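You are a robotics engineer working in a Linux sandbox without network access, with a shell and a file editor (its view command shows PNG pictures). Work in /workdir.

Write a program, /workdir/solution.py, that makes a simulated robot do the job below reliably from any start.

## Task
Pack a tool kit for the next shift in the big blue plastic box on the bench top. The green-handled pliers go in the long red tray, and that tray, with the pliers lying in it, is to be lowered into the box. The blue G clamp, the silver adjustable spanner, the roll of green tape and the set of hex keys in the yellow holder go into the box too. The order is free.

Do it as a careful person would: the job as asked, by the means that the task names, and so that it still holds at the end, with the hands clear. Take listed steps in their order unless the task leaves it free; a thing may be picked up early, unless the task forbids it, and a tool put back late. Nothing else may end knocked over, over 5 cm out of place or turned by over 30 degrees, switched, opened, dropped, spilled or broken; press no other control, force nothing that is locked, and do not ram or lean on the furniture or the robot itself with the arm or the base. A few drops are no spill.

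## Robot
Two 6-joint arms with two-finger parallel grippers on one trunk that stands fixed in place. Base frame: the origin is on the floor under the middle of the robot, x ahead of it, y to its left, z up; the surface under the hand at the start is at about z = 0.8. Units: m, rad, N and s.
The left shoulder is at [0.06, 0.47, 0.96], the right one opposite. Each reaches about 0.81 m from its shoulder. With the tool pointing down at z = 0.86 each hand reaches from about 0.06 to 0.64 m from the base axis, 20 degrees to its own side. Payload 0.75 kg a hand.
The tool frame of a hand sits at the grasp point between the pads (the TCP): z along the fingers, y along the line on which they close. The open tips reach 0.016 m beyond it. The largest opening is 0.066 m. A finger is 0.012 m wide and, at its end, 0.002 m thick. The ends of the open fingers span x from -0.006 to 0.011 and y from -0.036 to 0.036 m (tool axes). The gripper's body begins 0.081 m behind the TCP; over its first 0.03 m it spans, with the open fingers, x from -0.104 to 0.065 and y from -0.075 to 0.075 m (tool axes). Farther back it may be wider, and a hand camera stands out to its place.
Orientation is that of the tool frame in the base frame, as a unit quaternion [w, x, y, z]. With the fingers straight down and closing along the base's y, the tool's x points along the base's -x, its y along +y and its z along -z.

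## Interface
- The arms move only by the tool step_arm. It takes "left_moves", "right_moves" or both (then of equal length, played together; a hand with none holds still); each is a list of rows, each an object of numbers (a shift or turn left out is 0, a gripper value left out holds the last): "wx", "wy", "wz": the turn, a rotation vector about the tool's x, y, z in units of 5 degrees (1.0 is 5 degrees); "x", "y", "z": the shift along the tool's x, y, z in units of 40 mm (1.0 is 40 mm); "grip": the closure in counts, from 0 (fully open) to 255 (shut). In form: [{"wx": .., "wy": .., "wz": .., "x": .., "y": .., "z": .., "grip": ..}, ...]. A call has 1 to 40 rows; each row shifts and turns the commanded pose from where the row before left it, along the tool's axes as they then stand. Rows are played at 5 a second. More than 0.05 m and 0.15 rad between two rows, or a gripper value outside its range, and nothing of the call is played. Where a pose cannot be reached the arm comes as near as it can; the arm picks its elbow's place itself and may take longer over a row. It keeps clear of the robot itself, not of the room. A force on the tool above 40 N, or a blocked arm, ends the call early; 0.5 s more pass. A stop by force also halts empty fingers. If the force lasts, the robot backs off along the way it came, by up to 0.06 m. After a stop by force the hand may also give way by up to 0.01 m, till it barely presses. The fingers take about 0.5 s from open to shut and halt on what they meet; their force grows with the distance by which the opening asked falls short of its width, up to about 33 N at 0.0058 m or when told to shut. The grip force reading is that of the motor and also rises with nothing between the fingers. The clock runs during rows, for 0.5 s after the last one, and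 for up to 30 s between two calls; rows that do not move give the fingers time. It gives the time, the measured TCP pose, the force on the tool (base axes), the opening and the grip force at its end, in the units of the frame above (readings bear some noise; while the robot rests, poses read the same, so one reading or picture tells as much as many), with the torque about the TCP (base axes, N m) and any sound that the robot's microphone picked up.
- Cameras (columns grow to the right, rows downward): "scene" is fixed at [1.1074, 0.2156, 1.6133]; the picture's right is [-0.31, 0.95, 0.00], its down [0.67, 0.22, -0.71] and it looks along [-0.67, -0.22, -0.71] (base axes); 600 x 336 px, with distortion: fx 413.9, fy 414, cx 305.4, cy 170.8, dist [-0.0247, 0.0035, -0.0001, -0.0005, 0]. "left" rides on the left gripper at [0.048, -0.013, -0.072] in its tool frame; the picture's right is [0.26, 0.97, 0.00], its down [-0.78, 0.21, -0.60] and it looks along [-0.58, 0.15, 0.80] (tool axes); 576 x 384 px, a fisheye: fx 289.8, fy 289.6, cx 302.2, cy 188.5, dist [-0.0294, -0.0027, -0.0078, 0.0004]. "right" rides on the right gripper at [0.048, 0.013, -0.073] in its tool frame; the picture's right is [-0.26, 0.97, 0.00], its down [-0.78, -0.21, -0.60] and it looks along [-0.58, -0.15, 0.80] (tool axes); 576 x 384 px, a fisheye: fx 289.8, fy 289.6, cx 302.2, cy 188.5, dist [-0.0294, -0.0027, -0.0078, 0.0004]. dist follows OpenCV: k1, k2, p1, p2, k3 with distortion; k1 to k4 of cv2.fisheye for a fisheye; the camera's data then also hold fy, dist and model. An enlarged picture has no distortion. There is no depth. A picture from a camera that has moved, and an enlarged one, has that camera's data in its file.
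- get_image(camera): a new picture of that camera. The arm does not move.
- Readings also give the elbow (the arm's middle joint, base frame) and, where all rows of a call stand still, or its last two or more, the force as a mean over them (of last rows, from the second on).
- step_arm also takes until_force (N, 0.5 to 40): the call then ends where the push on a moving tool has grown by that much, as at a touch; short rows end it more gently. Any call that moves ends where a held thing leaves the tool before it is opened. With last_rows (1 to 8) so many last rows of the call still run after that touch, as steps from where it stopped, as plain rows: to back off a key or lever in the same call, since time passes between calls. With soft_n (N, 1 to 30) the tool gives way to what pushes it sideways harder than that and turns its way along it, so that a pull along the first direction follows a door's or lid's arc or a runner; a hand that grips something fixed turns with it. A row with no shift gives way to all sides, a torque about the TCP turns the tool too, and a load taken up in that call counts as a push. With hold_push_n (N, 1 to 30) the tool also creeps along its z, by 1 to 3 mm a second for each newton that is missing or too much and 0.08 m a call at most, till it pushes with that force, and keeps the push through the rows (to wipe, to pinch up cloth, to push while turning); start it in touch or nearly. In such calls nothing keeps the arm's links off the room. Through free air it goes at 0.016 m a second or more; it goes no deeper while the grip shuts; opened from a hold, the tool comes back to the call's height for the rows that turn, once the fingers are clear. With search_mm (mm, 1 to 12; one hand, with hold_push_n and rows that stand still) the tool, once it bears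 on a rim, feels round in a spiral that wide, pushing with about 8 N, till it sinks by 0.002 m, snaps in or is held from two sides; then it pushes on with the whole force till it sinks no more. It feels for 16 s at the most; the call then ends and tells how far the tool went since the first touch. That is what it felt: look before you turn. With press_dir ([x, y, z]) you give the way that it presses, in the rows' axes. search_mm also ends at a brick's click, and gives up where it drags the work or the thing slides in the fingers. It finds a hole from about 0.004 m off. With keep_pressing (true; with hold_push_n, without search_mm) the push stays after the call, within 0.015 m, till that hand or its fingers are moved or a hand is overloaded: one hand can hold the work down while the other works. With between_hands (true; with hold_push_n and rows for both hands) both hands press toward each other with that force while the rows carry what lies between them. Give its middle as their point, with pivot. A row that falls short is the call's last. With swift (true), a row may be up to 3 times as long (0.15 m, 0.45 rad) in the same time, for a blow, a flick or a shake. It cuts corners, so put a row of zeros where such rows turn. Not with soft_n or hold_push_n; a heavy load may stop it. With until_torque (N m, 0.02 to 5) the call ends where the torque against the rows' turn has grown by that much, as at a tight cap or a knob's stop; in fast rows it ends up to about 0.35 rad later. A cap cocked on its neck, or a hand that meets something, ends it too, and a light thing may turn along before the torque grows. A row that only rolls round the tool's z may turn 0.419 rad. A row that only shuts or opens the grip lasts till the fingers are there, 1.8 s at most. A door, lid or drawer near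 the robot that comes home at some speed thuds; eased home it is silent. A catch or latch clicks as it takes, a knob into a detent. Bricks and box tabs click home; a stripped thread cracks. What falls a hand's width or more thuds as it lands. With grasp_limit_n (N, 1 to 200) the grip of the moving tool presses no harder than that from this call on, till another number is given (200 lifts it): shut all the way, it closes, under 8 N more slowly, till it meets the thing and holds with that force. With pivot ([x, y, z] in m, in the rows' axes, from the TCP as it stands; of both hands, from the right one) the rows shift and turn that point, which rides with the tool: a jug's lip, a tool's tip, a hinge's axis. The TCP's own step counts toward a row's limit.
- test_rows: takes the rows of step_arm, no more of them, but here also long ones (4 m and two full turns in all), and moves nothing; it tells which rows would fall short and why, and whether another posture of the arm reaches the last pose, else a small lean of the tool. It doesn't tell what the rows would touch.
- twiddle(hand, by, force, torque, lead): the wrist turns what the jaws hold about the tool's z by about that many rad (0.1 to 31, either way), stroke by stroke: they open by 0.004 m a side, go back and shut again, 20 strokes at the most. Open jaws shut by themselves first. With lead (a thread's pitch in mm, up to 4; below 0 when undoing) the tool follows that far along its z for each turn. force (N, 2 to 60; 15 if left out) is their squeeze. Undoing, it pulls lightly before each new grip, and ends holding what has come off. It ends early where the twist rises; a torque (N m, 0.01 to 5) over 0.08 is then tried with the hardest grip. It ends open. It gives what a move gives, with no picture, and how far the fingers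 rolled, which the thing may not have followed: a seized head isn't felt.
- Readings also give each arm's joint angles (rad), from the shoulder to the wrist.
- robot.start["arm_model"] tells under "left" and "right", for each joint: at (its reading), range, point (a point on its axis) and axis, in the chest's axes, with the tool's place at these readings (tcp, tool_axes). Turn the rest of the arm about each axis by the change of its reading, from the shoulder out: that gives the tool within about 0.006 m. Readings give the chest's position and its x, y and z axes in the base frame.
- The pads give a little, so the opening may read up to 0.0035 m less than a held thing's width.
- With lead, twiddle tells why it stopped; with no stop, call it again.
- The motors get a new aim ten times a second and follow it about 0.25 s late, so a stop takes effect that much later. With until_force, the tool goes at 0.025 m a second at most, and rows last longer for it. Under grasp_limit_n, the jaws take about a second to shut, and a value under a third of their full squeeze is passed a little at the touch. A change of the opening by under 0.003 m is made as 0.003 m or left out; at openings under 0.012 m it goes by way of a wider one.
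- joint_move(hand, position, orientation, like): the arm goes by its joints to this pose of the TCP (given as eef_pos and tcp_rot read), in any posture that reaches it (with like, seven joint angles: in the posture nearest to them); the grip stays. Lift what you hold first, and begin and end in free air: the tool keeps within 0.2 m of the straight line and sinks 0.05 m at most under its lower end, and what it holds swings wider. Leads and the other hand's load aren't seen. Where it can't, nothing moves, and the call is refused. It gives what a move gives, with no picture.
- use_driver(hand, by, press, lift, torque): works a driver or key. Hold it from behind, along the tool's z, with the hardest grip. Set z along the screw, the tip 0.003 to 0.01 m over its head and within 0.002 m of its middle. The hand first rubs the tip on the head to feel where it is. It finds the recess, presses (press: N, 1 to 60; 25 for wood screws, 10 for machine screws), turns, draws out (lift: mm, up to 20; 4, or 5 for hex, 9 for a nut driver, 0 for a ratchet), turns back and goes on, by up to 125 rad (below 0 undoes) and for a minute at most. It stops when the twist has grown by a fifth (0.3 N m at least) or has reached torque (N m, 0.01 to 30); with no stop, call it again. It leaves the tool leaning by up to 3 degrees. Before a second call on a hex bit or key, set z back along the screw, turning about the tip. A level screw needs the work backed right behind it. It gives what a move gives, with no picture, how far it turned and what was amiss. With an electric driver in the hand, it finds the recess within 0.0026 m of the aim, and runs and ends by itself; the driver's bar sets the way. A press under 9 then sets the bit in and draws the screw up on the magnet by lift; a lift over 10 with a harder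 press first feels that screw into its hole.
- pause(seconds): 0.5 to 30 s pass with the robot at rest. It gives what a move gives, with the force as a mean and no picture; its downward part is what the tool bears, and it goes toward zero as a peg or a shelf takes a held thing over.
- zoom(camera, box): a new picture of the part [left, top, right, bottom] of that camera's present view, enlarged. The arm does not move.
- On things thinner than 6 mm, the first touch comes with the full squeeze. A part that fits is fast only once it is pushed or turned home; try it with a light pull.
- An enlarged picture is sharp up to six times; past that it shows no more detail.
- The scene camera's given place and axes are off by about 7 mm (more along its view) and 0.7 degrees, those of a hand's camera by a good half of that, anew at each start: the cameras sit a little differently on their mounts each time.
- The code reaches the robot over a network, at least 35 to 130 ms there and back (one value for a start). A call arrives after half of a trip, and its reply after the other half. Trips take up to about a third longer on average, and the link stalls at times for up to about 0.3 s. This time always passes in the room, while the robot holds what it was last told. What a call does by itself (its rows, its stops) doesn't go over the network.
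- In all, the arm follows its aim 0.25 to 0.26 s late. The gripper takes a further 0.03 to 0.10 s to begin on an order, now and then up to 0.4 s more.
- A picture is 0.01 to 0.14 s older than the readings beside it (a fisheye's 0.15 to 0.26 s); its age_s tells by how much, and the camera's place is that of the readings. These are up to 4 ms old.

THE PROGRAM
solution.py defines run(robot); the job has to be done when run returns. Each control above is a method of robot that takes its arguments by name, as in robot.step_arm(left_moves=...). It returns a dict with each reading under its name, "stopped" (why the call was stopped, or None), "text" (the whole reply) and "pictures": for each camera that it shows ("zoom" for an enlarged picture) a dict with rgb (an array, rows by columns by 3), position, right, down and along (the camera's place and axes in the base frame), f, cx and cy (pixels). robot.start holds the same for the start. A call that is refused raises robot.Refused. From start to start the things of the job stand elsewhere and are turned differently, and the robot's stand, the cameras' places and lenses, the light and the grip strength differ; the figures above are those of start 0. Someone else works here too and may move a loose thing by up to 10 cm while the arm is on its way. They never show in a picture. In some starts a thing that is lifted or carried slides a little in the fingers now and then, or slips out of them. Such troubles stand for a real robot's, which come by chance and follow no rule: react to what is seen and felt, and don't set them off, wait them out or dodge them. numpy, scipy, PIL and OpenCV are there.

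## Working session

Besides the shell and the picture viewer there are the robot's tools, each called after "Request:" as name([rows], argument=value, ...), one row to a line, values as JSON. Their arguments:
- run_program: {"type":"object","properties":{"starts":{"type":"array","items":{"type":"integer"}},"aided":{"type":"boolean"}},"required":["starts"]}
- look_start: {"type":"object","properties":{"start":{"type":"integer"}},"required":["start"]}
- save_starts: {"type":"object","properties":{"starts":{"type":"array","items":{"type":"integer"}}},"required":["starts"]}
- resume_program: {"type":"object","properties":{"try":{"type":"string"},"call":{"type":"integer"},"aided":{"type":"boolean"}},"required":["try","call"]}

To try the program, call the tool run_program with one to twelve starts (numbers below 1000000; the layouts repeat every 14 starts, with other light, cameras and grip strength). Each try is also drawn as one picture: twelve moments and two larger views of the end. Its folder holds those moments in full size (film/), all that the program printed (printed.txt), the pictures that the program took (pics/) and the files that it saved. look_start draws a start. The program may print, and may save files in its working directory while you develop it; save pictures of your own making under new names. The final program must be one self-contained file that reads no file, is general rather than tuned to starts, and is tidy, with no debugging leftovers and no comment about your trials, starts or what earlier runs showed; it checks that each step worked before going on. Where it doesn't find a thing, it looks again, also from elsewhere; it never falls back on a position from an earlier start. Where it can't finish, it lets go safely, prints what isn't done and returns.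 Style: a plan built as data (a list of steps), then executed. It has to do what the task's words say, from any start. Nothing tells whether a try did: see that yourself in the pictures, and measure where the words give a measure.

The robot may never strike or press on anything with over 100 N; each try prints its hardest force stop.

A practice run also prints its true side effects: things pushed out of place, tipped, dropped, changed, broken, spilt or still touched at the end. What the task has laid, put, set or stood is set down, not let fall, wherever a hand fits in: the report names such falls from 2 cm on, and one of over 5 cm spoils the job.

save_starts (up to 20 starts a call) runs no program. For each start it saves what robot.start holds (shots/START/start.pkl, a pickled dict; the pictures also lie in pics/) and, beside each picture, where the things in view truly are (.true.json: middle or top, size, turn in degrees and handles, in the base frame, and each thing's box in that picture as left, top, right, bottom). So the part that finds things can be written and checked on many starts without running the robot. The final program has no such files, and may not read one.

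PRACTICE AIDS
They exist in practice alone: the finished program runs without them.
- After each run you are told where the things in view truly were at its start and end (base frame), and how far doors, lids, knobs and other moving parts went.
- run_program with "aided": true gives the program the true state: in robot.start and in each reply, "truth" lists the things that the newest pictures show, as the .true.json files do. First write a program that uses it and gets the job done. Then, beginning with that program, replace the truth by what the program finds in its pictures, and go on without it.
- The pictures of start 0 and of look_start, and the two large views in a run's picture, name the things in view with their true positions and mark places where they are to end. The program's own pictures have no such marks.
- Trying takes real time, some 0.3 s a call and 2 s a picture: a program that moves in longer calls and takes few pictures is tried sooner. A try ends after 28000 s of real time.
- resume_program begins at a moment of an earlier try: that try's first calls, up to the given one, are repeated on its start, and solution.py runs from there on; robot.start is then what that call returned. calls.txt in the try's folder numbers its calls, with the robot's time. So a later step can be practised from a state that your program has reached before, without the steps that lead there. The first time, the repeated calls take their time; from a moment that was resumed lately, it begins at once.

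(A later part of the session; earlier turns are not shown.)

```bash
cd /workdir/dev; sed -n 1,400p p2.py
```

```text
# ---------------------------------------------------------------- the map

LEVEL = spread(60, 60, 0.6, 0.3, 0.3, 40)       # a thing that lies flat, but anywhere
ASKEW = spread(60, 60, 12, 10, 10, 40)          # one that may lie on another
JUST_LAID = spread(6, 6, 1.5, 1.5, 1.5, 4)
DRIFT = spread(3, 3, 3, 1.3, 1.3, 1.3)          # by which an arm's error changes on a way of 0.3 m
PLAY = spread(3, 3, 3, 2, 2, 2)                 # by which it may jump


@dataclass(eq=False)
class Shot:
    """A view, with the sensor that took it and where that was said to be."""
    view: View
    sensor: str
    anchor: np.ndarray      # the scene camera's stated pose, or the hand's reading
    mount: np.ndarray       # the camera in the anchor's frame


class Map:
    """Kalman filter over the poses of the things and the errors of the scene camera and the arms."""

    def __init__(self):
        names = ["scene", *SIDES, *SHAPES]
        self.slots = {name: np.arange(6 * k, 6 * k + 6) for k, name in enumerate(names)}
        self.poses = {name: np.eye(4) for name in names}
        self.shapes = {}                        # of the things whose place is known
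        self.covariance = np.zeros((6 * len(names),) * 2)
        self.loosen("scene", spread(9, 9, 9, 0.7, 0.7, 0.7))
        for side in SIDES:
            self.loosen(side, spread(4, 4, 4, 2.5, 2.5, 2.5))

    def loosen(self, name, covariance):
        self.covariance[np.ix_(self.slots[name], self.slots[name])] += covariance

    def put(self, name, shape, pose, covariance):
        self.covariance[self.slots[name]] = self.covariance[:, self.slots[name]] = 0
        self.shapes[name], self.poses[name] = shape, pose
        self.loosen(name, covariance)

    def forget(self, name):
        self.shapes.pop(name, None)

    def camera(self, shot):
        return nudge(shot.anchor, self.poses[shot.sensor]) @ shot.mount

    def within(self, pose, holder):
        """Whether a pose lies inside the walls of the box or the tray."""
        if holder not in self.shapes:
            return False
        shape, at = self.shapes[holder], (inv(self.poses[holder]) @ pose)[:3, 3]
        return shape.inset(at) > 0 and at[2] < shape.height

    def fits(self, shape, pose, holder, proud=0.007):
        """Whether a shape at this pose is in the box or the tray, standing no more than so proud of its rim."""
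        corners, walls = apply(inv(self.poses[holder]) @ pose, shape.corners), self.shapes[holder]
        return walls.inset(corners).min() > -0.005 and corners[:, 2].max() < walls.height + proud

    def seated(self, name, holder):
        return {name, holder} <= self.shapes.keys() and self.fits(self.shapes[name], self.poses[name], holder)

    def contents(self, holder):
        """The things that lie in a thing."""
        if holder not in self.shapes or not self.shapes[holder].hollow:
            return []
        return [name for name in self.shapes if name not in (holder, "box") and self.within(self.poses[name], holder)]

    def level(self, name, pose):
        """The height of what the named thing would lie on there."""
        for holder in ("tray", "box"):
            if name not in (holder, "box") and self.within(pose, holder):
                return self.poses[holder][2, 3] + self.shapes[holder].hollow[2]
        return BENCH

    def hidden(self, shot, name):
        """A test for points, in the camera's frame, that walls or other things in the box hide from it."""
        camera, view = self.camera(shot), shot.view
        walls = [(self.shapes[holder], inv(self.poses[holder]) @ camera)
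                 for holder in ("box", "tray") if holder in self.shapes and name not in (holder, "box")]
        if not walls:
            return None
        mask = np.zeros_like(view.blind)
        for other in set(self.contents("box")) - {name, "tray"}:
            mask += view.silhouette(self.shapes[other].parts, inv(camera) @ self.poses[other])
        return lambda points: np.any([sample(mask, view.pixels(points), 0) > 0.5] + [
            shape.hides(apply(pose, points), pose[:3, 3]) for shape, pose in walls], 0)

    def sensitivity(self, shot, name):
        """How the thing's pose in the picture changes with each state of the filter."""
        pose = self.poses[name]
        lever = pose[:3, 3] - shot.anchor[:3, 3]
        back = np.kron(np.eye(2), pose[:3, :3].T)
        carry = np.eye(6)
        carry[:3, 3:] = np.cross(np.eye(3), lever).T
        jacobian = np.zeros((6, len(self.covariance)))
        jacobian[:, self.slots[name]], jacobian[:, self.slots[shot.sensor]] = back, -back @ carry
        return jacobian

    def absorb(self, shot, name, match, gate=30):
        """Take in a match, unless it contradicts the map."""
        eye, glossy = inv(match.pose)[:3, 3], self.shapes[name].glossy
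        noise = 2 * match.noise + (spread(1.8, 1.8, 1.8, 6, 6, 1.2) if glossy else spread(0.6, 0.6, 0.6, 0.6, 0.6, 0.4))
        noise[:3, :3] += np.outer(eye, eye) * (0.12 if glossy else min(0.007, 0.006 / norm(eye))) ** 2
        before, change = dict(self.poses), np.zeros(len(self.covariance))
        for _ in range(3):
            jacobian = self.sensitivity(shot, name)
            miss = untwist(inv(self.poses[name]) @ self.camera(shot) @ match.pose) + match.offset + jacobian @ change
            weight = inv(jacobian @ self.covariance @ jacobian.T + noise)
            gain = self.covariance @ jacobian.T @ weight
            change = gain @ miss
            self.poses = {key: nudge(pose, twist(change[self.slots[key]])) for key, pose in before.items()}
        if miss @ weight @ miss > gate:
            self.poses = before
            return False
        self.covariance -= gain @ jacobian @ self.covariance
        self.covariance = (self.covariance + self.covariance.T) / 2
        return True

    def adopt(self, shot, name, shape, match):
        """Take in a match as a fresh sighting, wherever the thing was thought to be."""
        pose = self.camera(shot) @ match.pose
        yaw, before, contents = yaw_of(pose), self.poses[name], self.contents(name)
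        if shape.period:
            yaw = yaw_of(before) + wrap(yaw - yaw_of(before), shape.period)
        lying = flat(*pose[:2, 3], yaw, self.level(name, pose))
        for covariance, gate in ((LEVEL, 30), (ASKEW, np.inf)):
            self.put(name, shape, lying, covariance)
            if self.absorb(shot, name, match, gate):
                break
        for other in contents:
            self.put(other, self.shapes[other], self.poses[name] @ inv(before) @ self.poses[other], JUST_LAID)

    def track(self, shot, name):
        """Match a thing near where it is thought to be; gives the match and whether it was taken in."""
        shape, pose = self.shapes[name], inv(self.camera(shot)) @ self.poses[name]
        jacobian = self.sensitivity(shot, name)
        covariance = jacobian @ self.covariance @ jacobian.T + spread(2, 2, 2, 1, 1, 1)
        doubt = np.sqrt(np.diag(covariance))
        reach = 2.5 * (doubt[:3].max() + doubt[3:].max() * shape.radius) * shot.view.f / norm(pose[:3, 3])
        hidden = self.hidden(shot, name)
        match = fit(shot.view, shape.colour, shape.contour, pose, covariance, reach, hidden)
        for x, y in ((0, 0), (0.008, 0), (-0.008, 0), (0, 0.006), (0, -0.006)):
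            if match.in_view > 0.15 and match.support < 0.8:
                other = fit(shot.view, shape.colour, shape.contour, pose @ shift(x, y), covariance, 11, hidden)
                match = max(match, other, key=lambda item: item.support)
        needed = np.interp(match.in_view, (0.04, 0.15, 0.45), (1, 0.72, shape.sure))
        taken = match.support > needed and self.absorb(shot, name, match)
        if not taken and match.support > CERTAIN and match.in_view > 0.3 and shot.sensor in SIDES:
            self.loosen(shot.sensor, PLAY)
            taken = self.absorb(shot, name, match)
        return match, taken

    def seek(self, shot, name, area):
        """The shapes and matches by which a thing may show in an area, the best first."""
        camera, hidden, found = self.camera(shot), self.hidden(shot, name), []
        for shape in SHAPES[name]:
            for pose in candidates(shot.view, camera, shape, BENCH, area, hidden):
                pose[2, 3] = self.level(name, pose)
                tilt = 5 if pose[2, 3] > BENCH else 2
                match = fit(shot.view, shape.colour, shape.contour, inv(camera) @ pose,
                            spread(20, 20, 8, tilt, tilt, 9), 11, hidden)
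                match.support *= 1 if shape is self.shapes.get(name, SHAPES[name][0]) else 0.93
                found.append((shape, match))
                if match.score > CERTAIN:
                    return found[-1:]
        return sorted(found, key=lambda item: -item[1].score)


def around(pose, reach):
    return tuple((centre - reach, centre + reach) for centre in pose[:2, 3])


# ---------------------------------------------------------------- the arms

UPRIGHT = np.diag([-1.0, 1, -1, 1])         # between the tool frame and the hand frame
UPPER_ARM, FOREARM, WRIST = 0.306, 0.300, 0.200
STRETCHED, EASY_REACH, REACH = 0.520, 0.560, 0.588      # from the shoulder to the wrist
STRENGTH = 12.4                                         # of the shoulder beyond its friction, N m
GIVE = np.array([3.8, 6.8, 3.8, 10, 10, 30]) * 1e-3     # of the joints, rad per N m
IDLE = np.array([0, 0.8, -0.25, 0, 0, 0])               # their torques in free air, friction aside
ROW_KEYS, ROW_UNITS = ("x", "y", "z", "wx", "wy", "wz"), np.repeat([0.04, 5 * DEG], 3)
CRUISE, LOW = BENCH + 0.178, BENCH + 0.092  # height of the TCP on its way, over the box and beside it
TOUCH = 3.0                                 # upward force on the hand that tells of a touch, N
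HANGING = 1.8                               # downward force that tells of something hanging on it, N


class Trouble(Exception):
    """A step did not go as planned."""


class Link:
    """The robot, with its latest readings."""

    def __init__(self, robot):
        self.robot, self.readings = robot, robot.start

    def call(self, control, **arguments):
        try:
            reply = getattr(self.robot, control)(**arguments)
        except self.robot.Refused as refusal:
            raise Trouble(f"{control} was refused: {refusal}") from refusal
        if "left_eef_pos" in reply:
            self.readings = reply
        return reply


class Arm:
    """One arm, moved by the true poses of its hand."""

    def __init__(self, side, link, chart):
        self.side, self.link, self.chart = side, link, chart
        self.load = None                    # the Load that it carries
        start = link.readings
        chest = frame(np.transpose(start["chest axes"]), start["chest position"])
        self.shoulder = apply(chest, start["arm_model"][side]["point"][1])
        self.sign = 1 if side == "left" else -1
        self.home = flat(self.shoulder[0] + 0.22, self.shoulder[1] - 0.07 * self.sign, 0, BENCH + 0.27)
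        self.mount = inv(self.reading) @ View(start["pictures"][side]).stated
        self.mount[:3, 3] = (-0.048, -0.0128 * self.sign, 0.0725)

    @property
    def reading(self):
        w, *xyz = self.read("tcp_rot")
        return frame(Rotation.from_quat([*xyz, w]).as_matrix(), self.read("eef_pos")) @ UPRIGHT

    @property
    def pose(self):
        return nudge(self.reading, self.chart.poses[self.side])

    def read(self, name):
        return self.link.readings[f"{self.side}_{name}"]

    def parts(self):
        """The hand and the forearm as convex parts in the base frame."""
        ends = np.array([self.read("elbow"), apply(self.pose, (0, 0, WRIST))])
        hand = [apply(self.pose, part) for part in HAND_BLOCKS + finger_blocks(self.read("width"))]
        return hand + tube([(*end, 0.045, 0.045) for end in ends])

    def as_read(self, poses):
        """The readings at which the hand truly has these poses."""
        error, poses = self.chart.poses[self.side], np.array(poses)
        poses[..., :3, :3] = error[:3, :3].T @ poses[..., :3, :3]
        poses[..., :3, 3] -= error[:3, 3]
        return poses

    def span(self, readings):
        """From the shoulder to the wrist."""
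        return readings[..., :3, 3] + WRIST * readings[..., :3, 2] - self.shoulder

    def joints(self, readings):
        """Heading, rise of the upper arm, bend of the elbow, and the wrist's roll, pitch and turn."""
        span = self.span(readings)
        length = norm(span, axis=-1)
        bend = np.arccos(np.clip((length ** 2 - UPPER_ARM ** 2 - FOREARM ** 2) / (2 * UPPER_ARM * FOREARM), -1, 1))
        rise = np.arcsin(span[..., 2] / length) + np.arctan2(np.sin(bend), UPPER_ARM / FOREARM + np.cos(bend))
        heading = np.arctan2(span[..., 1], span[..., 0])
        x, y, z = np.moveaxis(readings[..., :3, :3], (-2, -1), (0, 1))
        x, y = np.cos(heading) * x + np.sin(heading) * y, np.cos(heading) * y - np.sin(heading) * x
        x, z = np.cos(rise - bend) * x + np.sin(rise - bend) * z, np.cos(rise - bend) * z - np.sin(rise - bend) * x
        wrist = np.arctan2(-y[2], z[2]), np.arcsin(np.clip(x[2], -1, 1)), np.arctan2(-x[1], x[0])
        return np.stack([heading, rise, bend, *wrist], -1)

    def reading_at(self, joints):
        heading, rise, bend = joints[:3]
        upper_arm = frame(turn([0, 0, heading]) @ turn([0, -rise, 0]), self.shoulder) @ shift(x=UPPER_ARM)
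        forearm = frame(turn([0, bend, 0])) @ shift(x=FOREARM)
        return upper_arm @ forearm @ frame(Rotation.from_euler("XYZ", joints[3:]).as_matrix()) @ shift(z=-WRIST)

    def torques(self, reading, force, moment):
        """What the joints bear for a force and a moment at the wrist."""
        joints = self.joints(reading)
        moved = np.array([self.reading_at(joints + step) for step in 1e-5 * np.eye(6)])
        turns = Rotation.from_matrix(moved[:, :3, :3] @ reading[:3, :3].T).as_rotvec()
        return -((self.span(moved) - self.span(reading)) @ force + turns @ moment) / 1e-5

    @property
    def effort(self):
        force = self.link.readings.get(f"{self.side}_mean force", self.read("contact_force"))
        return self.torques(self.reading, force, self.read("wrist_torque"))

    def friction(self, reading):
        """The torque that each joint needs to move; the shoulder's grows with the arm's overhang."""
        return np.array([0.25, 0.8 + 4.5 * norm(self.span(reading)[:2]), 1.85, 0.1, 0.35, 0.03])

    def burden(self, way):
        """The downward force on the hand, once it has moved up (way 1) or down (way -1)."""
        return (self.effort - IDLE - way * self.friction(self.reading))[1] / norm(self.span(self.reading)[:2])

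    def touching(self):
        """Whether the hand, having moved down, bears on something."""
        return self.burden(-1) < -TOUCH * max(1, 0.4 / norm(self.span(self.reading)[:2]))

    def duty(self, readings, weight):
        """What the shoulder bears with this weight in the hand, as a share of the most that it can lift."""
        wrist, hand = self.span(readings), readings[..., :3, 3] - self.shoulder
        return (14 * norm(wrist[..., :2], axis=-1) + (4 + weight) * norm(hand[..., :2], axis=-1)) / STRENGTH

    def strain(self, poses, weight=0.0):
        """How hard these poses are on the arm's reach, its strength and its wrist; infinite if out of range."""
        readings = self.as_read(poses)
        length = norm(self.span(readings), axis=-1)
        *_, roll, pitch, yaw = np.moveaxis(self.joints(readings), -1, 0)
        bent = np.arccos(-np.sin(pitch))
        turned = np.abs(yaw) + 0.5 * np.abs(roll)
        cost = 5 * ramp(length, 0.515, REACH) ** 4 + ramp(turned, 60 * DEG, 140 * DEG) ** 2 + ramp(bent, 1.8, 2.1)
        duty = self.duty(readings, weight)
        cost += 6 * ramp(duty, 0.93, 1) ** 2 + 150 * np.maximum(duty - 1, 0)
        possible = (0.17 < length) & (length < REACH) & (turned < 140 * DEG) & (0.4 < bent) & (bent < 2.1)
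        return np.where(possible, cost, np.inf)

    def drawn_in(self, pose, reach, span=None):
        """The pose, moved level toward the shoulder as far as this reach asks."""
        span = self.span(self.as_read(pose)) if span is None else span
        excess = max(0, 1 - np.sqrt(max(reach ** 2 - span[2] ** 2, 0)) / norm(span[:2]))
        return shift(*(-excess * span[:2])) @ pose

    def line(self, start, goal, pace):
        """Readings from start to goal, turning the way that the wrist allows; a steep way is upright at its foot."""
        ends = []
        for reading in (start, goal):
            heading = np.arctan2(*self.span(reading)[1::-1])
            yaw = heading + wrap(yaw_of(reading) - heading)
            ends.append(np.r_[untwist(frame(turn([0, 0, -yaw]) @ reading[:3, :3], reading[:3, 3])), yaw])
        change = ends[1] - ends[0]
        count = int(max(norm(change[:3]) / pace, norm(change[3:]) / (4 * pace))) + 1
        shares = np.tile(np.arange(1, count + 1)[:, None] / count, 7)
        if abs(change[2]) > norm(change[:2]):
            shares[:, :2] = shares[:, :2] ** 2 if change[2] > 0 else 1 - (1 - shares[:, :2]) ** 2
        between = ends[0] + change * shares
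        between = [frame(turn([0, 0, p[6]]) @ turn(p[3:6]), p[:3]) for p in between]
        reach = np.clip(max(norm(self.span(start)), norm(self.span(goal))), EASY_REACH, REACH + 0.003)
        return [self.drawn_in(reading, reach, self.span(reading)) for reading in between]

    def play(self, rows, **manner):
        """Play rows; gives why they were stopped, if they were."""
        for first in range(0, len(rows), 40):
            before = self.reading
            reply = self.link.call("step_arm", **{self.side + "_moves": rows[first:first + 40]}, **manner)
            moved = untwist(inv(before) @ self.reading)
            self.chart.loosen(self.side, DRIFT * (norm(moved[:3]) / 0.3 + norm(moved[3:]) / 1.5))
            if reply["stopped"]:
                return reply["stopped"]
        return None

    def aims(self, path):
        """The commands that lead the soft joints along a path of readings, beginning with the present one."""
        weight = np.array([0, 0, -self.load.weight if self.load else 0])
        idle = [IDLE + self.torques(reading, weight, np.cross(weight, WRIST * reading[:3, 2])) for reading in path]
        joints = self.joints(np.array(path))
        shares = [(self.effort - idle[0]) / self.friction(path[0])]
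        limits = np.clip(shares[0], -1.5, -0.95), np.clip(shares[0], 0.95, 1.5)
        for change in np.diff(joints, axis=0):
            shares.append(np.clip(shares[-1] + 600 * change, *limits))
        return joints + GIVE * (np.array(idle) + np.array(shares) * [self.friction(reading) for reading in path])

    def move(self, goal, pace, **manner):
        """Go to a pose in a straight line, slowly where the arm is stretched; gives why it was stopped, if it was."""
        aims, rows = self.aims([self.reading] + self.line(self.reading, self.as_read(goal), pace)), []
        for before, after in zip(aims, aims[1:]):
            step = untwist(UPRIGHT @ inv(self.reading_at(before)) @ self.reading_at(after) @ UPRIGHT)
            swing = np.abs(after - before)[1:3].max() / np.interp(after[2], (0.75, 1.0), (0.025, 0.12))
            parts = int(max(norm(step[:3]) / 0.045, norm(step[3:]) / 0.14, swing)) + 1
            rows += [dict(zip(ROW_KEYS, (step / parts / ROW_UNITS).tolist()))] * parts
        stopped = self.play(rows + [{}] * 2, **manner)
        self.check_grip()
        return stopped

    def check_grip(self):
        if self.load and self.read("width") < 0.4 * self.load.width:
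            raise Trouble(f"the {self.unload(LEVEL)} slipped out of the fingers")

    def unload(self, covariance):
        """Put the load on the map as lying under the hand; gives its name."""
        load, chart, self.load = self.load, self.chart, None
        lying = self.pose @ inv(load.holds()[1].pose)
        lying[2, 3] = BENCH
        lying = flat(*lying[:2, 3], yaw_of(lying), chart.level(load.hold.name, lying))
        chart.put(load.hold.name, load.hold.shape, lying, covariance)
        for name, (shape, pose) in load.contents.items():
            chart.put(name, shape, lying @ pose, covariance)
        return load.hold.name

    def go(self, goal, pace=0.03):
        """Go to a pose in free air; with the arm stretched, its own friction may stop it on the way."""
        for slower in (1, 2, 3):
            stopped = self.move(goal, pace / slower)
            if not stopped:
                return
            if norm(self.span(self.reading)) < STRETCHED:
                break
        raise Trouble(f"the {self.side} arm was stopped: {stopped}")

    def soft_step(self, pose):
        """A step down that the joints can take up without pressing hard; they give more the farther out the hand is."""
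        return max(0.075 * norm(self.span(self.as_read(pose))[:2]) ** 2, 0.005)

    def lower(self, goal):
        """Go down to a pose in short steps, until the hand bears on something; gives how much is left."""
        for reading in self.line(self.reading, self.as_read(goal), self.soft_step(goal)):
```

```bash
cd /workdir/dev; sed -n 400,710p p2.py
```

```text
        for reading in self.line(self.reading, self.as_read(goal), self.soft_step(goal)):
            self.go(nudge(reading, self.chart.poses[self.side]), 0.01)
            if self.touching():
                break
        return self.pose[2, 3] - goal[2, 3]

    def settle(self, goal, tolerance, tries=4):
        """Correct the hand's pose until it is at the goal; not where the shoulder can only lower the load."""
        if self.load and self.duty(self.reading, WEIGHTS[self.load.hold.name]) > 0.97:
            return
        for _ in range(tries):
            miss = untwist(inv(self.pose) @ goal)
            if norm(miss[:3]) < tolerance and norm(miss[3:]) < tolerance / 0.12:
                return
            self.go(goal)

    def feel_floor(self, pose):
        """Go down until the fingertips touch, which they should at this pose, and take that as the hand's height."""
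        depth = -0.005
        while not self.touching() and depth < 0.012:
            depth = max(depth, pose[2, 3] - self.pose[2, 3]) + min(0.4 * self.soft_step(pose), 0.003)
            self.go(shift(z=-depth) @ pose, 0.01)
        self.chart.poses[self.side] = shift(z=pose[2, 3] - self.pose[2, 3]) @ self.chart.poses[self.side]

    def wipe(self, goal):
        """Go to a pose while bearing down on what the fingertips touch."""
        self.move(goal, 0.005, hold_push_n=5, press_dir=(-(self.reading @ UPRIGHT)[2, :3]).tolist())

    def fingers(self, opening):
        self.play([{"grip": float(np.clip(255 * (1 - opening / FULL_OPENING), 0, 255))}, {}])


# ---------------------------------------------------------------- choosing grips and places

def wire(part, step=0.01):
    """Points along the edges of a block."""
    pairs = [(a, a | bit) for a in range(8) for bit in (1, 2, 4) if not a & bit]
    return np.vstack([np.linspace(part[a], part[b], int(norm(part[a] - part[b]) / step) + 2) for a, b in pairs])


BODY = np.vstack([wire(part) for part in HAND_BLOCKS])
PINCH = np.array([-0.003, 0, -0.012])       # where the fingers press, in the hand frame
GAPS = {"box": 0.012, "tray": 0.004}        # by how much the fingers open to let go in there
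LEANS = np.array(sorted({way * angle for angle in (0, 8, 12, 16, 20, 24, 28, 32, 38, 44) for way in (1, -1)}))
AWKWARD = 9.0                               # the cost from which a thing is better moved and taken anew
ROOM = 0.09                                 # from the box, for an upright hand to work beside it


def hand_points(opening):
    return np.vstack([BODY] + [wire(part, 0.006) for part in finger_blocks(opening)])


def crowding(gap, least, wanted):
    """The cost of a gap: none if it is as wanted, infinite under the least."""
    return np.where(gap < least, np.inf, 3 * (1 - ramp(gap, least, wanted)) ** 2)


@dataclass(eq=False)
class Hold:
    """An arm's hand on a thing."""
    arm: Arm
    name: str
    shape: Shape
    grip: Grip
    pose: np.ndarray        # of the hand in the thing's frame
    cost: float


@dataclass(eq=False)
class Load:
    """A thing that is being carried."""
    hold: Hold              # as it was taken
    pose: np.ndarray        # of the hand in the thing's frame, as last seen
    width: float            # of the fingers when they had shut on it
    origin: np.ndarray      # of the thing where it was taken
    contents: dict          # the shapes, and the poses in its frame, of what lies in it
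    weight: float = 0.0
    low: bool = False       # whether it is carried low, with nothing to pass over

    def holds(self):
        """Two ways to set it down: held level as it hangs, or left to be turned level by the floor."""
        pinch = apply(self.hold.pose, PINCH)
        slide = self.hold.pose @ inv(self.pose)
        level = frame(turn([0, 0, yaw_of(slide)]), apply(slide, pinch)) @ shift(*-pinch)
        droop = np.arccos(min(slide[2, 2], 1))
        headroom = crowding(apply(self.pose, BODY)[:, 2].min(), 0.008, 0.025)
        return [replace(self.hold, pose=self.pose, cost=1 + headroom),
                replace(self.hold, pose=inv(level) @ self.hold.pose, cost=(droop / (8 * DEG)) ** 2)]


def hand_on(grip, flips, pitches, rolls):
    """The hand's poses in a thing's frame, at a grip and with these leans in degrees."""
    angles = np.c_[grip.yaw + flips, pitches * DEG, (rolls + grip.lean * np.cos(flips)) * DEG]
    tips = block((-0.008, 0.002), (-grip.snug / 2, grip.snug / 2), (-TIP,))
    poses = []
    for rotation in Rotation.from_euler("ZYX", angles).as_matrix():
        x, y, _ = rotation @ PINCH
        poses.append(frame(rotation, (grip.x - x, grip.y - y, grip.tip_height - (tips @ rotation[2]).min())))
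    return np.array(poses)


def clearance_cost(chart, lying, points, ignored, margin=0.0):
    """The cost of how near points in the frame of a thing, lying at a pose, come to the things not ignored."""
    cost = 0.0
    for other, shape in chart.shapes.items():
        near = apply(inv(chart.poses[other]) @ lying, points)
        near = near[(near[:, 2] < shape.height + 0.04) & (norm(near[:, :2], axis=1) < shape.radius + 0.04)]
        if other not in ignored and len(near):
            gap = shape.distance(near, shape.hollow and chart.within(lying, other))
            if shape is BOX:
                cost += crowding(gap - margin, 0, 0.034) + 5 * crowding(gap - margin, 0, 0.009)
            else:
                cost += crowding(gap - margin, -0.002, 0.012)
    return cost


def tray_grips(chart):
    """Pinches of the tray's long walls, the cheapest beside the weight of what lies in it."""
    weight = sum(0.75 * apply(inv(chart.poses["tray"]) @ chart.poses[name], (0.012, 0, 0))[0]
                 for name in chart.contents("tray")[:1])
    return [Grip(x, y, 0, 0.0025, 0.013, 0.003, ((x - weight) / 0.03) ** 2)
            for x in weight + np.arange(-0.04, 0.041, 0.01) for y in (-0.031, 0.031)]


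def touches(shape):
    """The shut fingertips on a shape's spots, turned every way."""
    return [Grip(x, y, yaw, 0, 0, z, abs(x) / 0.02, pitch=44, roll=24)
            for x, y, z in shape.spots for yaw in HEADINGS[:2 * QUARTER]]


def holds_on(chart, arms, name, ignored=(), grips=None):
    """The ways in which the arms can take a thing where it lies, the easiest first."""
    lying, shape, holds = chart.poses[name], chart.shapes[name], []
    if grips is None:
        grips = tray_grips(chart) if name == "tray" else shape.grips
    for grip in grips:
        leans = (LEANS[np.abs(LEANS) <= limit] for limit in (grip.pitch, grip.roll))
        flips, pitches, rolls = (column.ravel() for column in np.meshgrid((0, np.pi), *leans))
        poses, points = hand_on(grip, flips, pitches, rolls), hand_points(grip.opening)
        costs = grip.cost + (pitches / grip.pitch) ** 2 + np.abs(rolls / 8) ** 3
        costs += crowding((poses[:, 2, :3] @ BODY.T).min(1) + poses[:, 2, 3], 0.008, 0.025)
        ways = [way for arm in arms for way in zip(
            costs + arm.strain(shift(z=0.03) @ lying @ poses, WEIGHTS[name]), itertools.repeat(arm), poses)]
        ways = sorted((way for way in ways if np.isfinite(way[0])), key=lambda way: way[0])
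        found = (Hold(arm, name, shape, grip, pose,
                      cost + clearance_cost(chart, lying, apply(pose, points), {name, *ignored}))
                 for cost, arm, pose in ways)
        holds += itertools.islice((hold for hold in found if np.isfinite(hold.cost)), 60)
    return sorted(holds, key=lambda hold: hold.cost)


def firm(holds):
    return [hold for hold in holds if hold.grip.firm]


def tips(hold):
    """The poses in which a held thing may be set down, level or tipped across the grip, each with its cost."""
    pinch = frame(turn([0, 0, hold.grip.yaw]), apply(hold.pose, PINCH))
    for angle in (0, 7, -7, 14, -14):
        tip = pinch @ frame(turn([angle * DEG, 0, 0])) @ inv(pinch)
        rise = -apply(tip, hold.shape.corners)[:, 2].min() if angle else 0
        yield abs(angle) / 3 + abs(rise) / 0.003, shift(z=rise) @ tip


class Places:
    """Where on the box's floor a thing can be laid with one of its holds, in the box's frame."""

    def __init__(self, chart, holds):
        self.shape = shape = holds[0].shape
        length, width, floor = BOX.hollow
        walls = np.array([length, width, length, width]) / 2
        grid = [np.arange(-(size // 0.024), size // 0.024 + 1) * 0.012 for size in (length, width)]
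        x, y, turns = (column.ravel() for column in np.meshgrid(*grid, np.arange(len(HEADINGS))))
        spun = (np.arange(len(HEADINGS)) - turns[:, None]) % len(HEADINGS)
        moved = np.c_[x, y] @ DIRECTIONS.T
        room = (walls - (shape.extents[spun] + moved)[:, ::QUARTER]).min(1)
        x, y, turns, spun, moved, room = (column[room > 0.008] for column in (x, y, turns, spun, moved, room))
        self.poses = np.array([flat(0, 0, yaw, floor) for yaw in HEADINGS])[turns]
        self.poses[:, 0, 3], self.poses[:, 1, 3] = x, y
        self.outlines = shape.extents[spun] + moved
        self.fingers = self.outlines.copy()
        self.costs, self.holds, self.tips = np.full(len(x), np.inf), np.full(len(x), None), self.poses.copy()
        over_rim = shift(z=BOX.height + 0.02) @ chart.poses["box"] @ self.poses
        ways = [(hold.cost + cost, hold, tip) for hold in holds[:200] for cost, tip in tips(hold)]
        for cost, hold, tip in sorted(ways, key=lambda way: way[0])[:250]:
            points = apply(tip @ hold.pose, hand_points(hold.grip.width + 0.02))
            heights = points[:, 2] - max(points[:, 2].min() - 0.02, 0)
            low = extents(points[heights < BOX.height + 0.012])
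            gap = (walls - low[spun[:, ::QUARTER]] - moved[:, ::QUARTER]).min(1)
            costs = cost + crowding(gap, 0.008, 0.035)
            better = np.flatnonzero(costs < self.costs)
            costs[better] += hold.arm.strain(over_rim[better] @ tip @ hold.pose, WEIGHTS[hold.name])
            better = better[costs[better] < self.costs[better]]
            self.costs[better], self.holds[better], self.tips[better] = costs[better], hold, tip
            self.fingers[better] = extents(points[heights < 0.03])[spun[better]] + moved[better]
        self.costs += crowding(room, 0.008, 0.03)
        keep = np.isfinite(self.costs)
        for column in ("poses", "outlines", "fingers", "costs", "holds", "tips"):
            setattr(self, column, getattr(self, column)[keep])


def overlap_cost(lower, under, outlines, fingers):
    """The cost of laying a thing, with its outline and the fingers', beside or on a shape with the extents under."""
    opposite = np.roll(under, 2 * QUARTER, -1)
    gap = np.minimum((-outlines - opposite).max(-1), (-fingers - opposite).max(-1) + 0.005)
    return 2 * ramp(-gap, -0.022, 0) ** 2 + lower.cover_cost * (ramp(-gap, -0.005, 0.003) + 20 * np.maximum(-gap, 0))


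def arrange(places, there):
    """A place for each thing in turn, such that they cost least together; by taking some out and laying them anew."""
    alone = [options.costs + sum(overlap_cost(*lower, options.outlines, options.fingers) for lower in there)
             for options in places]

    @functools.lru_cache(200)
    def pair(thing, other, place):
        free, fixed = places[thing], places[other]
        if other < thing:
            return overlap_cost(fixed.shape, fixed.outlines[place], free.outlines, free.fingers)
        return overlap_cost(free.shape, free.outlines, fixed.outlines[place], fixed.fingers[place])

    def costs(thing, layout):
        return alone[thing] + sum(pair(thing, *laid) for laid in layout.items())

    random, found = np.random.default_rng(0), []
    total, layout = np.inf, {}
    for heat in np.tile(np.geomspace(2, 0.05, 60), 3 * len(places) - 2):
        trial = {thing: place for thing, place in layout.items() if random.random() < 0.55}
        for thing in random.permutation([thing for thing in range(len(places)) if thing not in trial]).tolist():
            trial[thing] = np.argmin(costs(thing, trial) - heat * random.gumbel(size=len(alone[thing])))
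        cost = sum(costs(thing, {other: trial[other] for other in range(thing)})[trial[thing]] for thing in trial)
        if cost < total + 20 * heat:
            total, layout = cost, trial
            found.append((total, layout))
    return min(found, key=lambda item: item[0])[1]


def place_in_box(chart, holds, later):
    """The hold, and the pose in the box, that leave the best places for the later things."""
    there = [(shape, extents(apply(inv(chart.poses["box"]) @ chart.poses[name], shape.corners)))
             for name, shape in chart.shapes.items() if name in chart.contents("box") and name != holds[0].name]
    first = Places(chart, holds)
    if not len(first.costs):
        raise Trouble(f"no place in the box can be reached with the {holds[0].name}")
    place = arrange([first] + [places for places in later if len(places.costs)], there)[0]
    return first.holds[place], first.poses[place] @ first.tips[place]


def place_in_tray(chart, holds):
    """The hold, and the pose in the tray, by which a thing is laid along its middle.

    Where the fingers would not fit between the walls, the thing is set on its rear end with its front raised.
    """
    options = []
    for hold in holds:
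        fingers = np.vstack([wire(part, MM) for part in finger_wedges(hold.grip.width + GAPS["tray"])])
        rear = hold.shape.extents[2 * QUARTER] - 0.006
        for tilt in np.arange(0, 14, 0.5) * DEG:
            raised = shift(x=-0.012 - rear, z=TRAY.hollow[2]) @ frame(turn([0, -tilt, 0])) @ shift(x=rear)
            if TRAY.distance(apply(raised @ hold.pose, fingers), from_within=True) > 0.002:
                break
        points = apply(raised @ hold.pose, hand_points(hold.grip.width))
        for yaw in (0, np.pi):
            lying = chart.poses["tray"] @ flat(0, 0, yaw)
            cost = hold.cost + hold.arm.strain(shift(z=0.06) @ lying @ raised @ hold.pose) + (hold.pose[0, 0] > 0)
            cost += clearance_cost(chart, lying, points[points[:, 2] > 0.04], {hold.name})
            options.append((cost, hold, flat(0, 0, yaw) @ raised))
    cost, hold, seat = min(options, key=lambda option: option[0])
    if not np.isfinite(cost):
        raise Trouble(f"the tray cannot be reached with the {hold.name}")
    return hold, seat


def room_beside(chart, arm, name, pose):
    """How far from the box the hand has to work on a thing at this pose; far out, it leans toward its shoulder."""
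    spot = apply(pose, next(((grip.x, grip.y, 0) for grip in chart.shapes[name].grips), (0, 0, 0)))
    back = (arm.shoulder - spot) * [1, 1, 0]
    body = spot + 0.55 * back * max(0, 1 - 0.53 / norm(back))
    return BOX.distance(apply(inv(chart.poses["box"]), [spot, body]))


def place_aside(chart, holds, lift):
    """A hold, and a free pose on the bench close by, where the box is not in the hand's way; or None.

    The thing goes there so high over the bench; one that slides cannot be turned.
    """
    arm, name, shape = holds[0].arm, holds[0].name, holds[0].shape
    rim, _ = walk(hull(shape.corners) * [1, 1, 0], 0.008)
    steps, goals = np.arange(-13, 14) * 0.012, []
    for x, y, yaw in itertools.product(steps, steps, np.arange(-2, 3) * 15 * DEG if lift else [0]):
        lying = nudge(chart.poses[name], flat(x, y, yaw))
        cost = crowding(room_beside(chart, arm, name, lying), ROOM + 0.005, ROOM + 0.025)
        cost += norm([x, y, 0.1 * yaw]) / 0.03 + max(norm(lying[:2, 3] - arm.shoulder[:2]) - 0.6, 0) / 0.02
        if np.isfinite(cost):
            way = [nudge(chart.poses[name], flat(x * share, y * share, yaw * share, lift)) for share in (0.3, 0.6, 1)]
            cost += 2 * clearance_cost(chart, lying, rim, {name}, 0.008)
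            goals.append((cost + max(clearance_cost(chart, pose, rim, {name}) for pose in way) / 4, lying, way))
    options = []
    for (cost, lying, way), hold in itertools.product(sorted(goals, key=lambda goal: goal[0])[:15], holds[:40]):
        points = apply(hold.pose, hand_points(hold.grip.opening))
        cost += hold.cost + hold.arm.strain(shift(z=0.03) @ lying @ hold.pose, WEIGHTS[name])
        options.append((cost + max(clearance_cost(chart, pose, points, {name}) for pose in (*way, lying)), hold, lying))
    cost, hold, lying = min(options, key=lambda option: option[0], default=(np.inf, None, None))
    return (hold, lying) if np.isfinite(cost) else None
```

```bash
cd /workdir/dev; sed -n 1,270p p3.py
```

```text
# ---------------------------------------------------------------- looking

def at_height(pose, z):
    return shift(z=z - pose[2, 3]) @ pose


def apart(a, b):
    """How far two poses differ, with a turn counted at 0.1 m from its axis."""
    difference = untwist(inv(a) @ b)
    return norm(difference[:3]) + 0.1 * norm(difference[3:])


class Scout:
    """Moves the hands over the bench, and keeps the map up to date with the cameras."""

    def __init__(self, robot):
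        self.link, self.chart = Link(robot), Map()
        self.arms = [Arm(side, self.link, self.chart) for side in SIDES]
        self.first_pictures = robot.start["pictures"]
        self.scene = View(self.first_pictures["scene"])
        self.whites = {}

    def hover(self, arm, pose, reach=EASY_REACH):
        """The pose at a height where the hand and its load clear what is in their way."""
        height = CRUISE
        if arm.load and arm.load.low:
            height = LOW
        elif arm.load:
            corners = np.vstack([apply(at_height(hand, 0) @ inv(arm.load.pose), arm.load.hold.shape.corners)
                                 for hand in (arm.pose, pose)])
            height = max(height, BENCH + BOX.height + 0.035 - corners[:, 2].min())
        return arm.drawn_in(at_height(pose, height), reach)

    def clear_below(self, arm, goal):
        """Whether the hand and its load can go to a pose without rising over the box."""
        points = np.vstack([hand_points(arm.load.width), apply(inv(arm.load.pose), arm.load.hold.shape.corners)])
        way = arm.line(*(arm.as_read(at_height(pose, LOW)) for pose in (arm.pose, goal)), 0.015)
        way = (nudge(reading, self.chart.poses[arm.side]) for reading in way)
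        return all(np.isfinite(clearance_cost(self.chart, pose, points, (), 0.015)) for pose in way)

    def rise(self, arm):
        if arm.pose[2, 3] < self.hover(arm, arm.pose)[2, 3] - 0.012:
            arm.go(self.hover(arm, arm.pose), pace=0.015)

    def travel(self, arm, goal):
        """Go up and over to a pose, with the other arm out of the way."""
        for other in self.arms:
            if other is not arm and apart(other.pose, other.home) > 0.05:
                self.rise(other)
                other.go(other.home)
        if apart(arm.pose, goal) > 0.02:
            self.rise(arm)
            arm.go(goal, pace=0.02 if arm.load else 0.03)

    def go_home(self):
        for arm in self.arms:
            self.travel(arm, arm.home)

    def hand_shot(self, arm, picture=None):
        if picture is None:
            self.link.call("pause", seconds=0.5)
            arm.check_grip()
            picture = self.link.call("get_image", camera=arm.side)["pictures"][arm.side]
        view = View(picture, self.whites.get(arm.side))
        view.cover(finger_blocks(arm.read("width")), inv(arm.mount))
        if arm.load:
            self.measure_load(arm, view)
            view.cover(arm.load.hold.shape.parts, inv(arm.load.pose @ arm.mount))
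        return Shot(view, arm.side, arm.reading, arm.mount)

    def measure_load(self, arm, view):
        """Find how the carried thing lies in the hand; it may have slid or swung round the pinch."""
        load, shape, grip = arm.load, arm.load.hold.shape, arm.load.hold.grip
        pivot = frame(turn([0, 0, grip.yaw]), apply(load.pose, PINCH))
        swings = [pivot @ frame(turn([roll * DEG, pitch * DEG, 0])) @ inv(pivot)
                  for roll, pitch in itertools.product((0, grip.wobble, -grip.wobble), (0, 15, -15, 35, -35))]
        best = None
        for hand in [load.hold.pose] + [swing @ load.pose for swing in swings]:
            match = fit(view, shape.colour, shape.contour, inv(hand @ arm.mount),
                        spread(4, 1.5, 2.5, grip.wobble, 8, min(grip.wobble, 4)), 22, pivot=pivot)
            slid = apply(inv(arm.mount @ match.pose), PINCH) - apply(load.hold.pose, PINCH)
            match.support *= norm(slid) < 0.025
            if best is None or match.in_view > 0.12 and match.support > best.support + 0.12:
                best = match
            if best.support > 0.8:
                break
        seen = inv(arm.mount @ best.pose)
        if best.support > (LIKELY if apart(seen, load.pose) < 0.025 else SURE):
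            load.pose = seen
        return best

    def scene_shot(self, area):
        """An enlarged picture of an area of the bench, or None if the scene camera does not see it."""
        camera = nudge(self.scene.stated, self.chart.poses["scene"])
        pixels = self.scene.pixels(apply(inv(camera), block(*area, (BENCH, BENCH + 0.03))))
        size = self.scene.blind.shape[::-1]
        low, high = np.clip(pixels.min(0), 0, size), np.clip(pixels.max(0), 0, size)
        if (high - low).min() < 20:
            return None
        reply = self.link.call("zoom", camera="scene", box=[int(edge) for edge in (*low, *high)])
        view = View(reply["pictures"]["zoom"], self.scene.white)
        shot = Shot(view, "scene", view.stated, np.eye(4))
        for arm in self.arms:
            view.cover(arm.parts(), inv(self.chart.camera(shot)))
        return shot

    def nearest_arm(self, point):
        return min(self.arms, key=lambda arm: norm(point[:2] - arm.shoulder[:2]))

    def search(self, name, shots, area, least, ruled_out=()):
        """Put a thing on the map where it shows best in these shots, within reach and by at least this score."""
        best = None
        for shot in filter(None, shots):
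            for shape, match in self.chart.seek(shot, name, area):
                point = (self.chart.camera(shot) @ match.pose)[:2, 3]
                if match.score > least and norm(point - self.nearest_arm(point).shoulder[:2]) < 0.8 \
                        and all(norm(point - other) > 0.03 for other in ruled_out):
                    best, least = (shot, name, shape, match), match.score
            if least > CERTAIN:
                break
        if best:
            self.chart.adopt(*best)
        return bool(best)

    def refresh(self, shot, target=None):
        """Bring the map up to date with a shot, seeking the target and what has gone; gives what it showed."""
        chart, shown = self.chart, set()
        if target in chart.shapes and target != "box":
            chart.loosen(target, spread(4, 4, 0, 0, 0, 3))
        for name in [name for name in SHAPES if shot and name in chart.shapes]:
            match, taken = chart.track(shot, name)
            sought = name == target or match.in_view > 0.6 and match.support < 0.4
            if taken or sought and self.search(name, [shot], around(chart.poses[name], 0.12), chart.shapes[name].sure):
                shown.add(name)
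        return shown

    def overview(self):
        """Check the box, and what lies round it, with the scene camera."""
        return self.refresh(self.scene_shot(around(self.chart.poses["box"], 0.3)), "box")

    def look_over(self, arm, point, bearing=0.0):
        """A shot of a point on the bench by a hand camera above it."""
        way = point[:2] - arm.shoulder[:2]
        x, y = arm.shoulder[:2] + way * max(1, 0.28 / norm(way))
        above = flat(x, y, np.arctan2(*way[::-1]) + bearing, CRUISE + 0.015)
        self.travel(arm, arm.drawn_in(above @ shift(x=-0.06), EASY_REACH))
        return self.hand_shot(arm)

    def vantages(self):
        """Shots that together cover the work area, from ever more places."""
        for ys in ((-0.6, -0.1), (0.1, 0.6), (-0.25, 0.25)):
            self.go_home()
            yield self.scene_shot(((0.25, 0.8), ys))
        for arm in self.arms:
            self.go_home()
            yield self.hand_shot(arm)
        for y, x in itertools.product((-0.1, -0.3, -0.5, 0.1, 0.3, 0.5), (0.36, 0.6)):
            yield self.look_over(self.nearest_arm(np.array([x, y])), np.array([x, y]))

    def leads(self, name):
        """The places where a thing may be, one by one, with the thing put on the map at each."""
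        if name in self.chart.shapes:
            yield self.chart.poses[name][:2, 3]
        tried = []
        for shot in self.vantages():
            if self.search(name, [shot], WORK_AREA, LIKELY, tried):
                tried.append(self.chart.poses[name][:2, 3])
                yield tried[-1]

    def find(self, name):
        """Look at a thing from above, wherever it now is; gives the things that this look showed."""
        for point in self.leads(name):
            for bearing in (0, 0.6, -0.6):
                shown = self.overview() if name == "box" else set()
                if name not in shown:
                    shown = self.refresh(self.look_over(self.nearest_arm(point), point, bearing), name)
                if name in shown:
                    return shown
            self.chart.forget(name)
        raise Trouble(f"the {name} cannot be found")

    def inspect(self, names, shown=frozenset()):
        """Make sure where these things are, unless they have just been shown."""
        for name in names:
            if name not in shown:
                shown = shown | self.find(name)

    def survey(self):
        """Calibrate the hand cameras, and put on the map what can be seen from afar."""
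        self.search("box", [Shot(self.scene, "scene", self.scene.stated, np.eye(4))], WORK_AREA, LIKELY)
        for arm in self.arms:
            picture = self.first_pictures[arm.side]
            arm.mount = calibrate_mount(View(picture), arm.mount, arm.read("width"))
            self.refresh(self.hand_shot(arm, picture))
        shots = list(itertools.islice(self.vantages(), 5))
        for arm, shot in zip(self.arms, shots[3:]):
            self.whites[arm.side] = shot.view.white
        for name in SHAPES:
            if name in self.chart.shapes or self.search(name, shots, WORK_AREA, LIKELY):
                for shot in filter(None, shots):
                    self.chart.track(shot, name)


# ---------------------------------------------------------------- handling

class Blocked(Trouble):
    """The load could not be set down there; it is still in the hand."""


class Packer(Scout):
    """Carries out the steps of a plan."""

    def __init__(self, robot, plan):
        super().__init__(robot)
        self.plan, self.made = plan, set()
        self.unproven = []                  # the holds that were tried, but did not last until the thing was let go

    def ready(self, step):
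        return step.carrying is None or self.chart.seated(step.carrying, step.thing)

    def done(self, step):
        return step in self.made and self.chart.seated(step.thing, step.holder) and self.ready(step)

    def ranked(self, name, grips=None):
        """The holds on a thing, with those put back that have failed before."""
        holds = holds_on(self.chart, self.arms, name, grips=grips)
        for hold, tried in itertools.product(holds, self.unproven):
            hold.cost += tried.name == name and apart(hold.pose, tried.pose) < 0.02
        return sorted(holds, key=lambda hold: hold.cost)

    def holds(self, name):
        holds = self.ranked(name)
        if not holds:
            raise Trouble(f"the {name} cannot be reached")
        return holds

    def hampered(self, step):
        """Whether a thing, as it lies, offers no firm hold, or none by which it is easily laid in the box."""
        holds = firm(self.ranked(step.thing))
        return not holds or step.holder == "box" and Places(self.chart, holds).costs.min(initial=np.inf) > AWKWARD

    def choose(self, step, holds, later):
        return place_in_box(self.chart, holds, later) if step.holder == "box" else place_in_tray(self.chart, holds)

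    def later_places(self, step):
        """Where in the box the things of the other open steps could go."""
        places = []
        for other in self.plan:
            pending = other != step and other.holder == step.holder and not self.done(other)
            if pending and other.thing in self.chart.shapes:
                holds = firm(holds_on(self.chart, self.arms, other.thing))
                if not holds or holds[0].cost > AWKWARD:
                    holds = firm(holds_on(self.chart, self.arms, other.thing, ignored={"box"}))
                places += [Places(self.chart, holds)] if holds else []
        return places

    def approach(self, hold):
        """Bring the hand down on a thing, watching it on the way."""
        arm, name, grip, chart = hold.arm, hold.name, hold.grip, self.chart
        spare = (grip.opening - grip.snug) / 2 * abs(hold.pose[2, 1]) / hold.pose[2, 2]

        def goal():
            """As deep as the wide open fingers may go."""
            return chart.poses[name] @ hold.pose @ shift(z=spare)

        def check(shown):
            points = apply(hold.pose, hand_points(grip.opening))
            if not shown or chart.shapes[name] is not hold.shape or apart(goal(), planned) > 0.025:
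```

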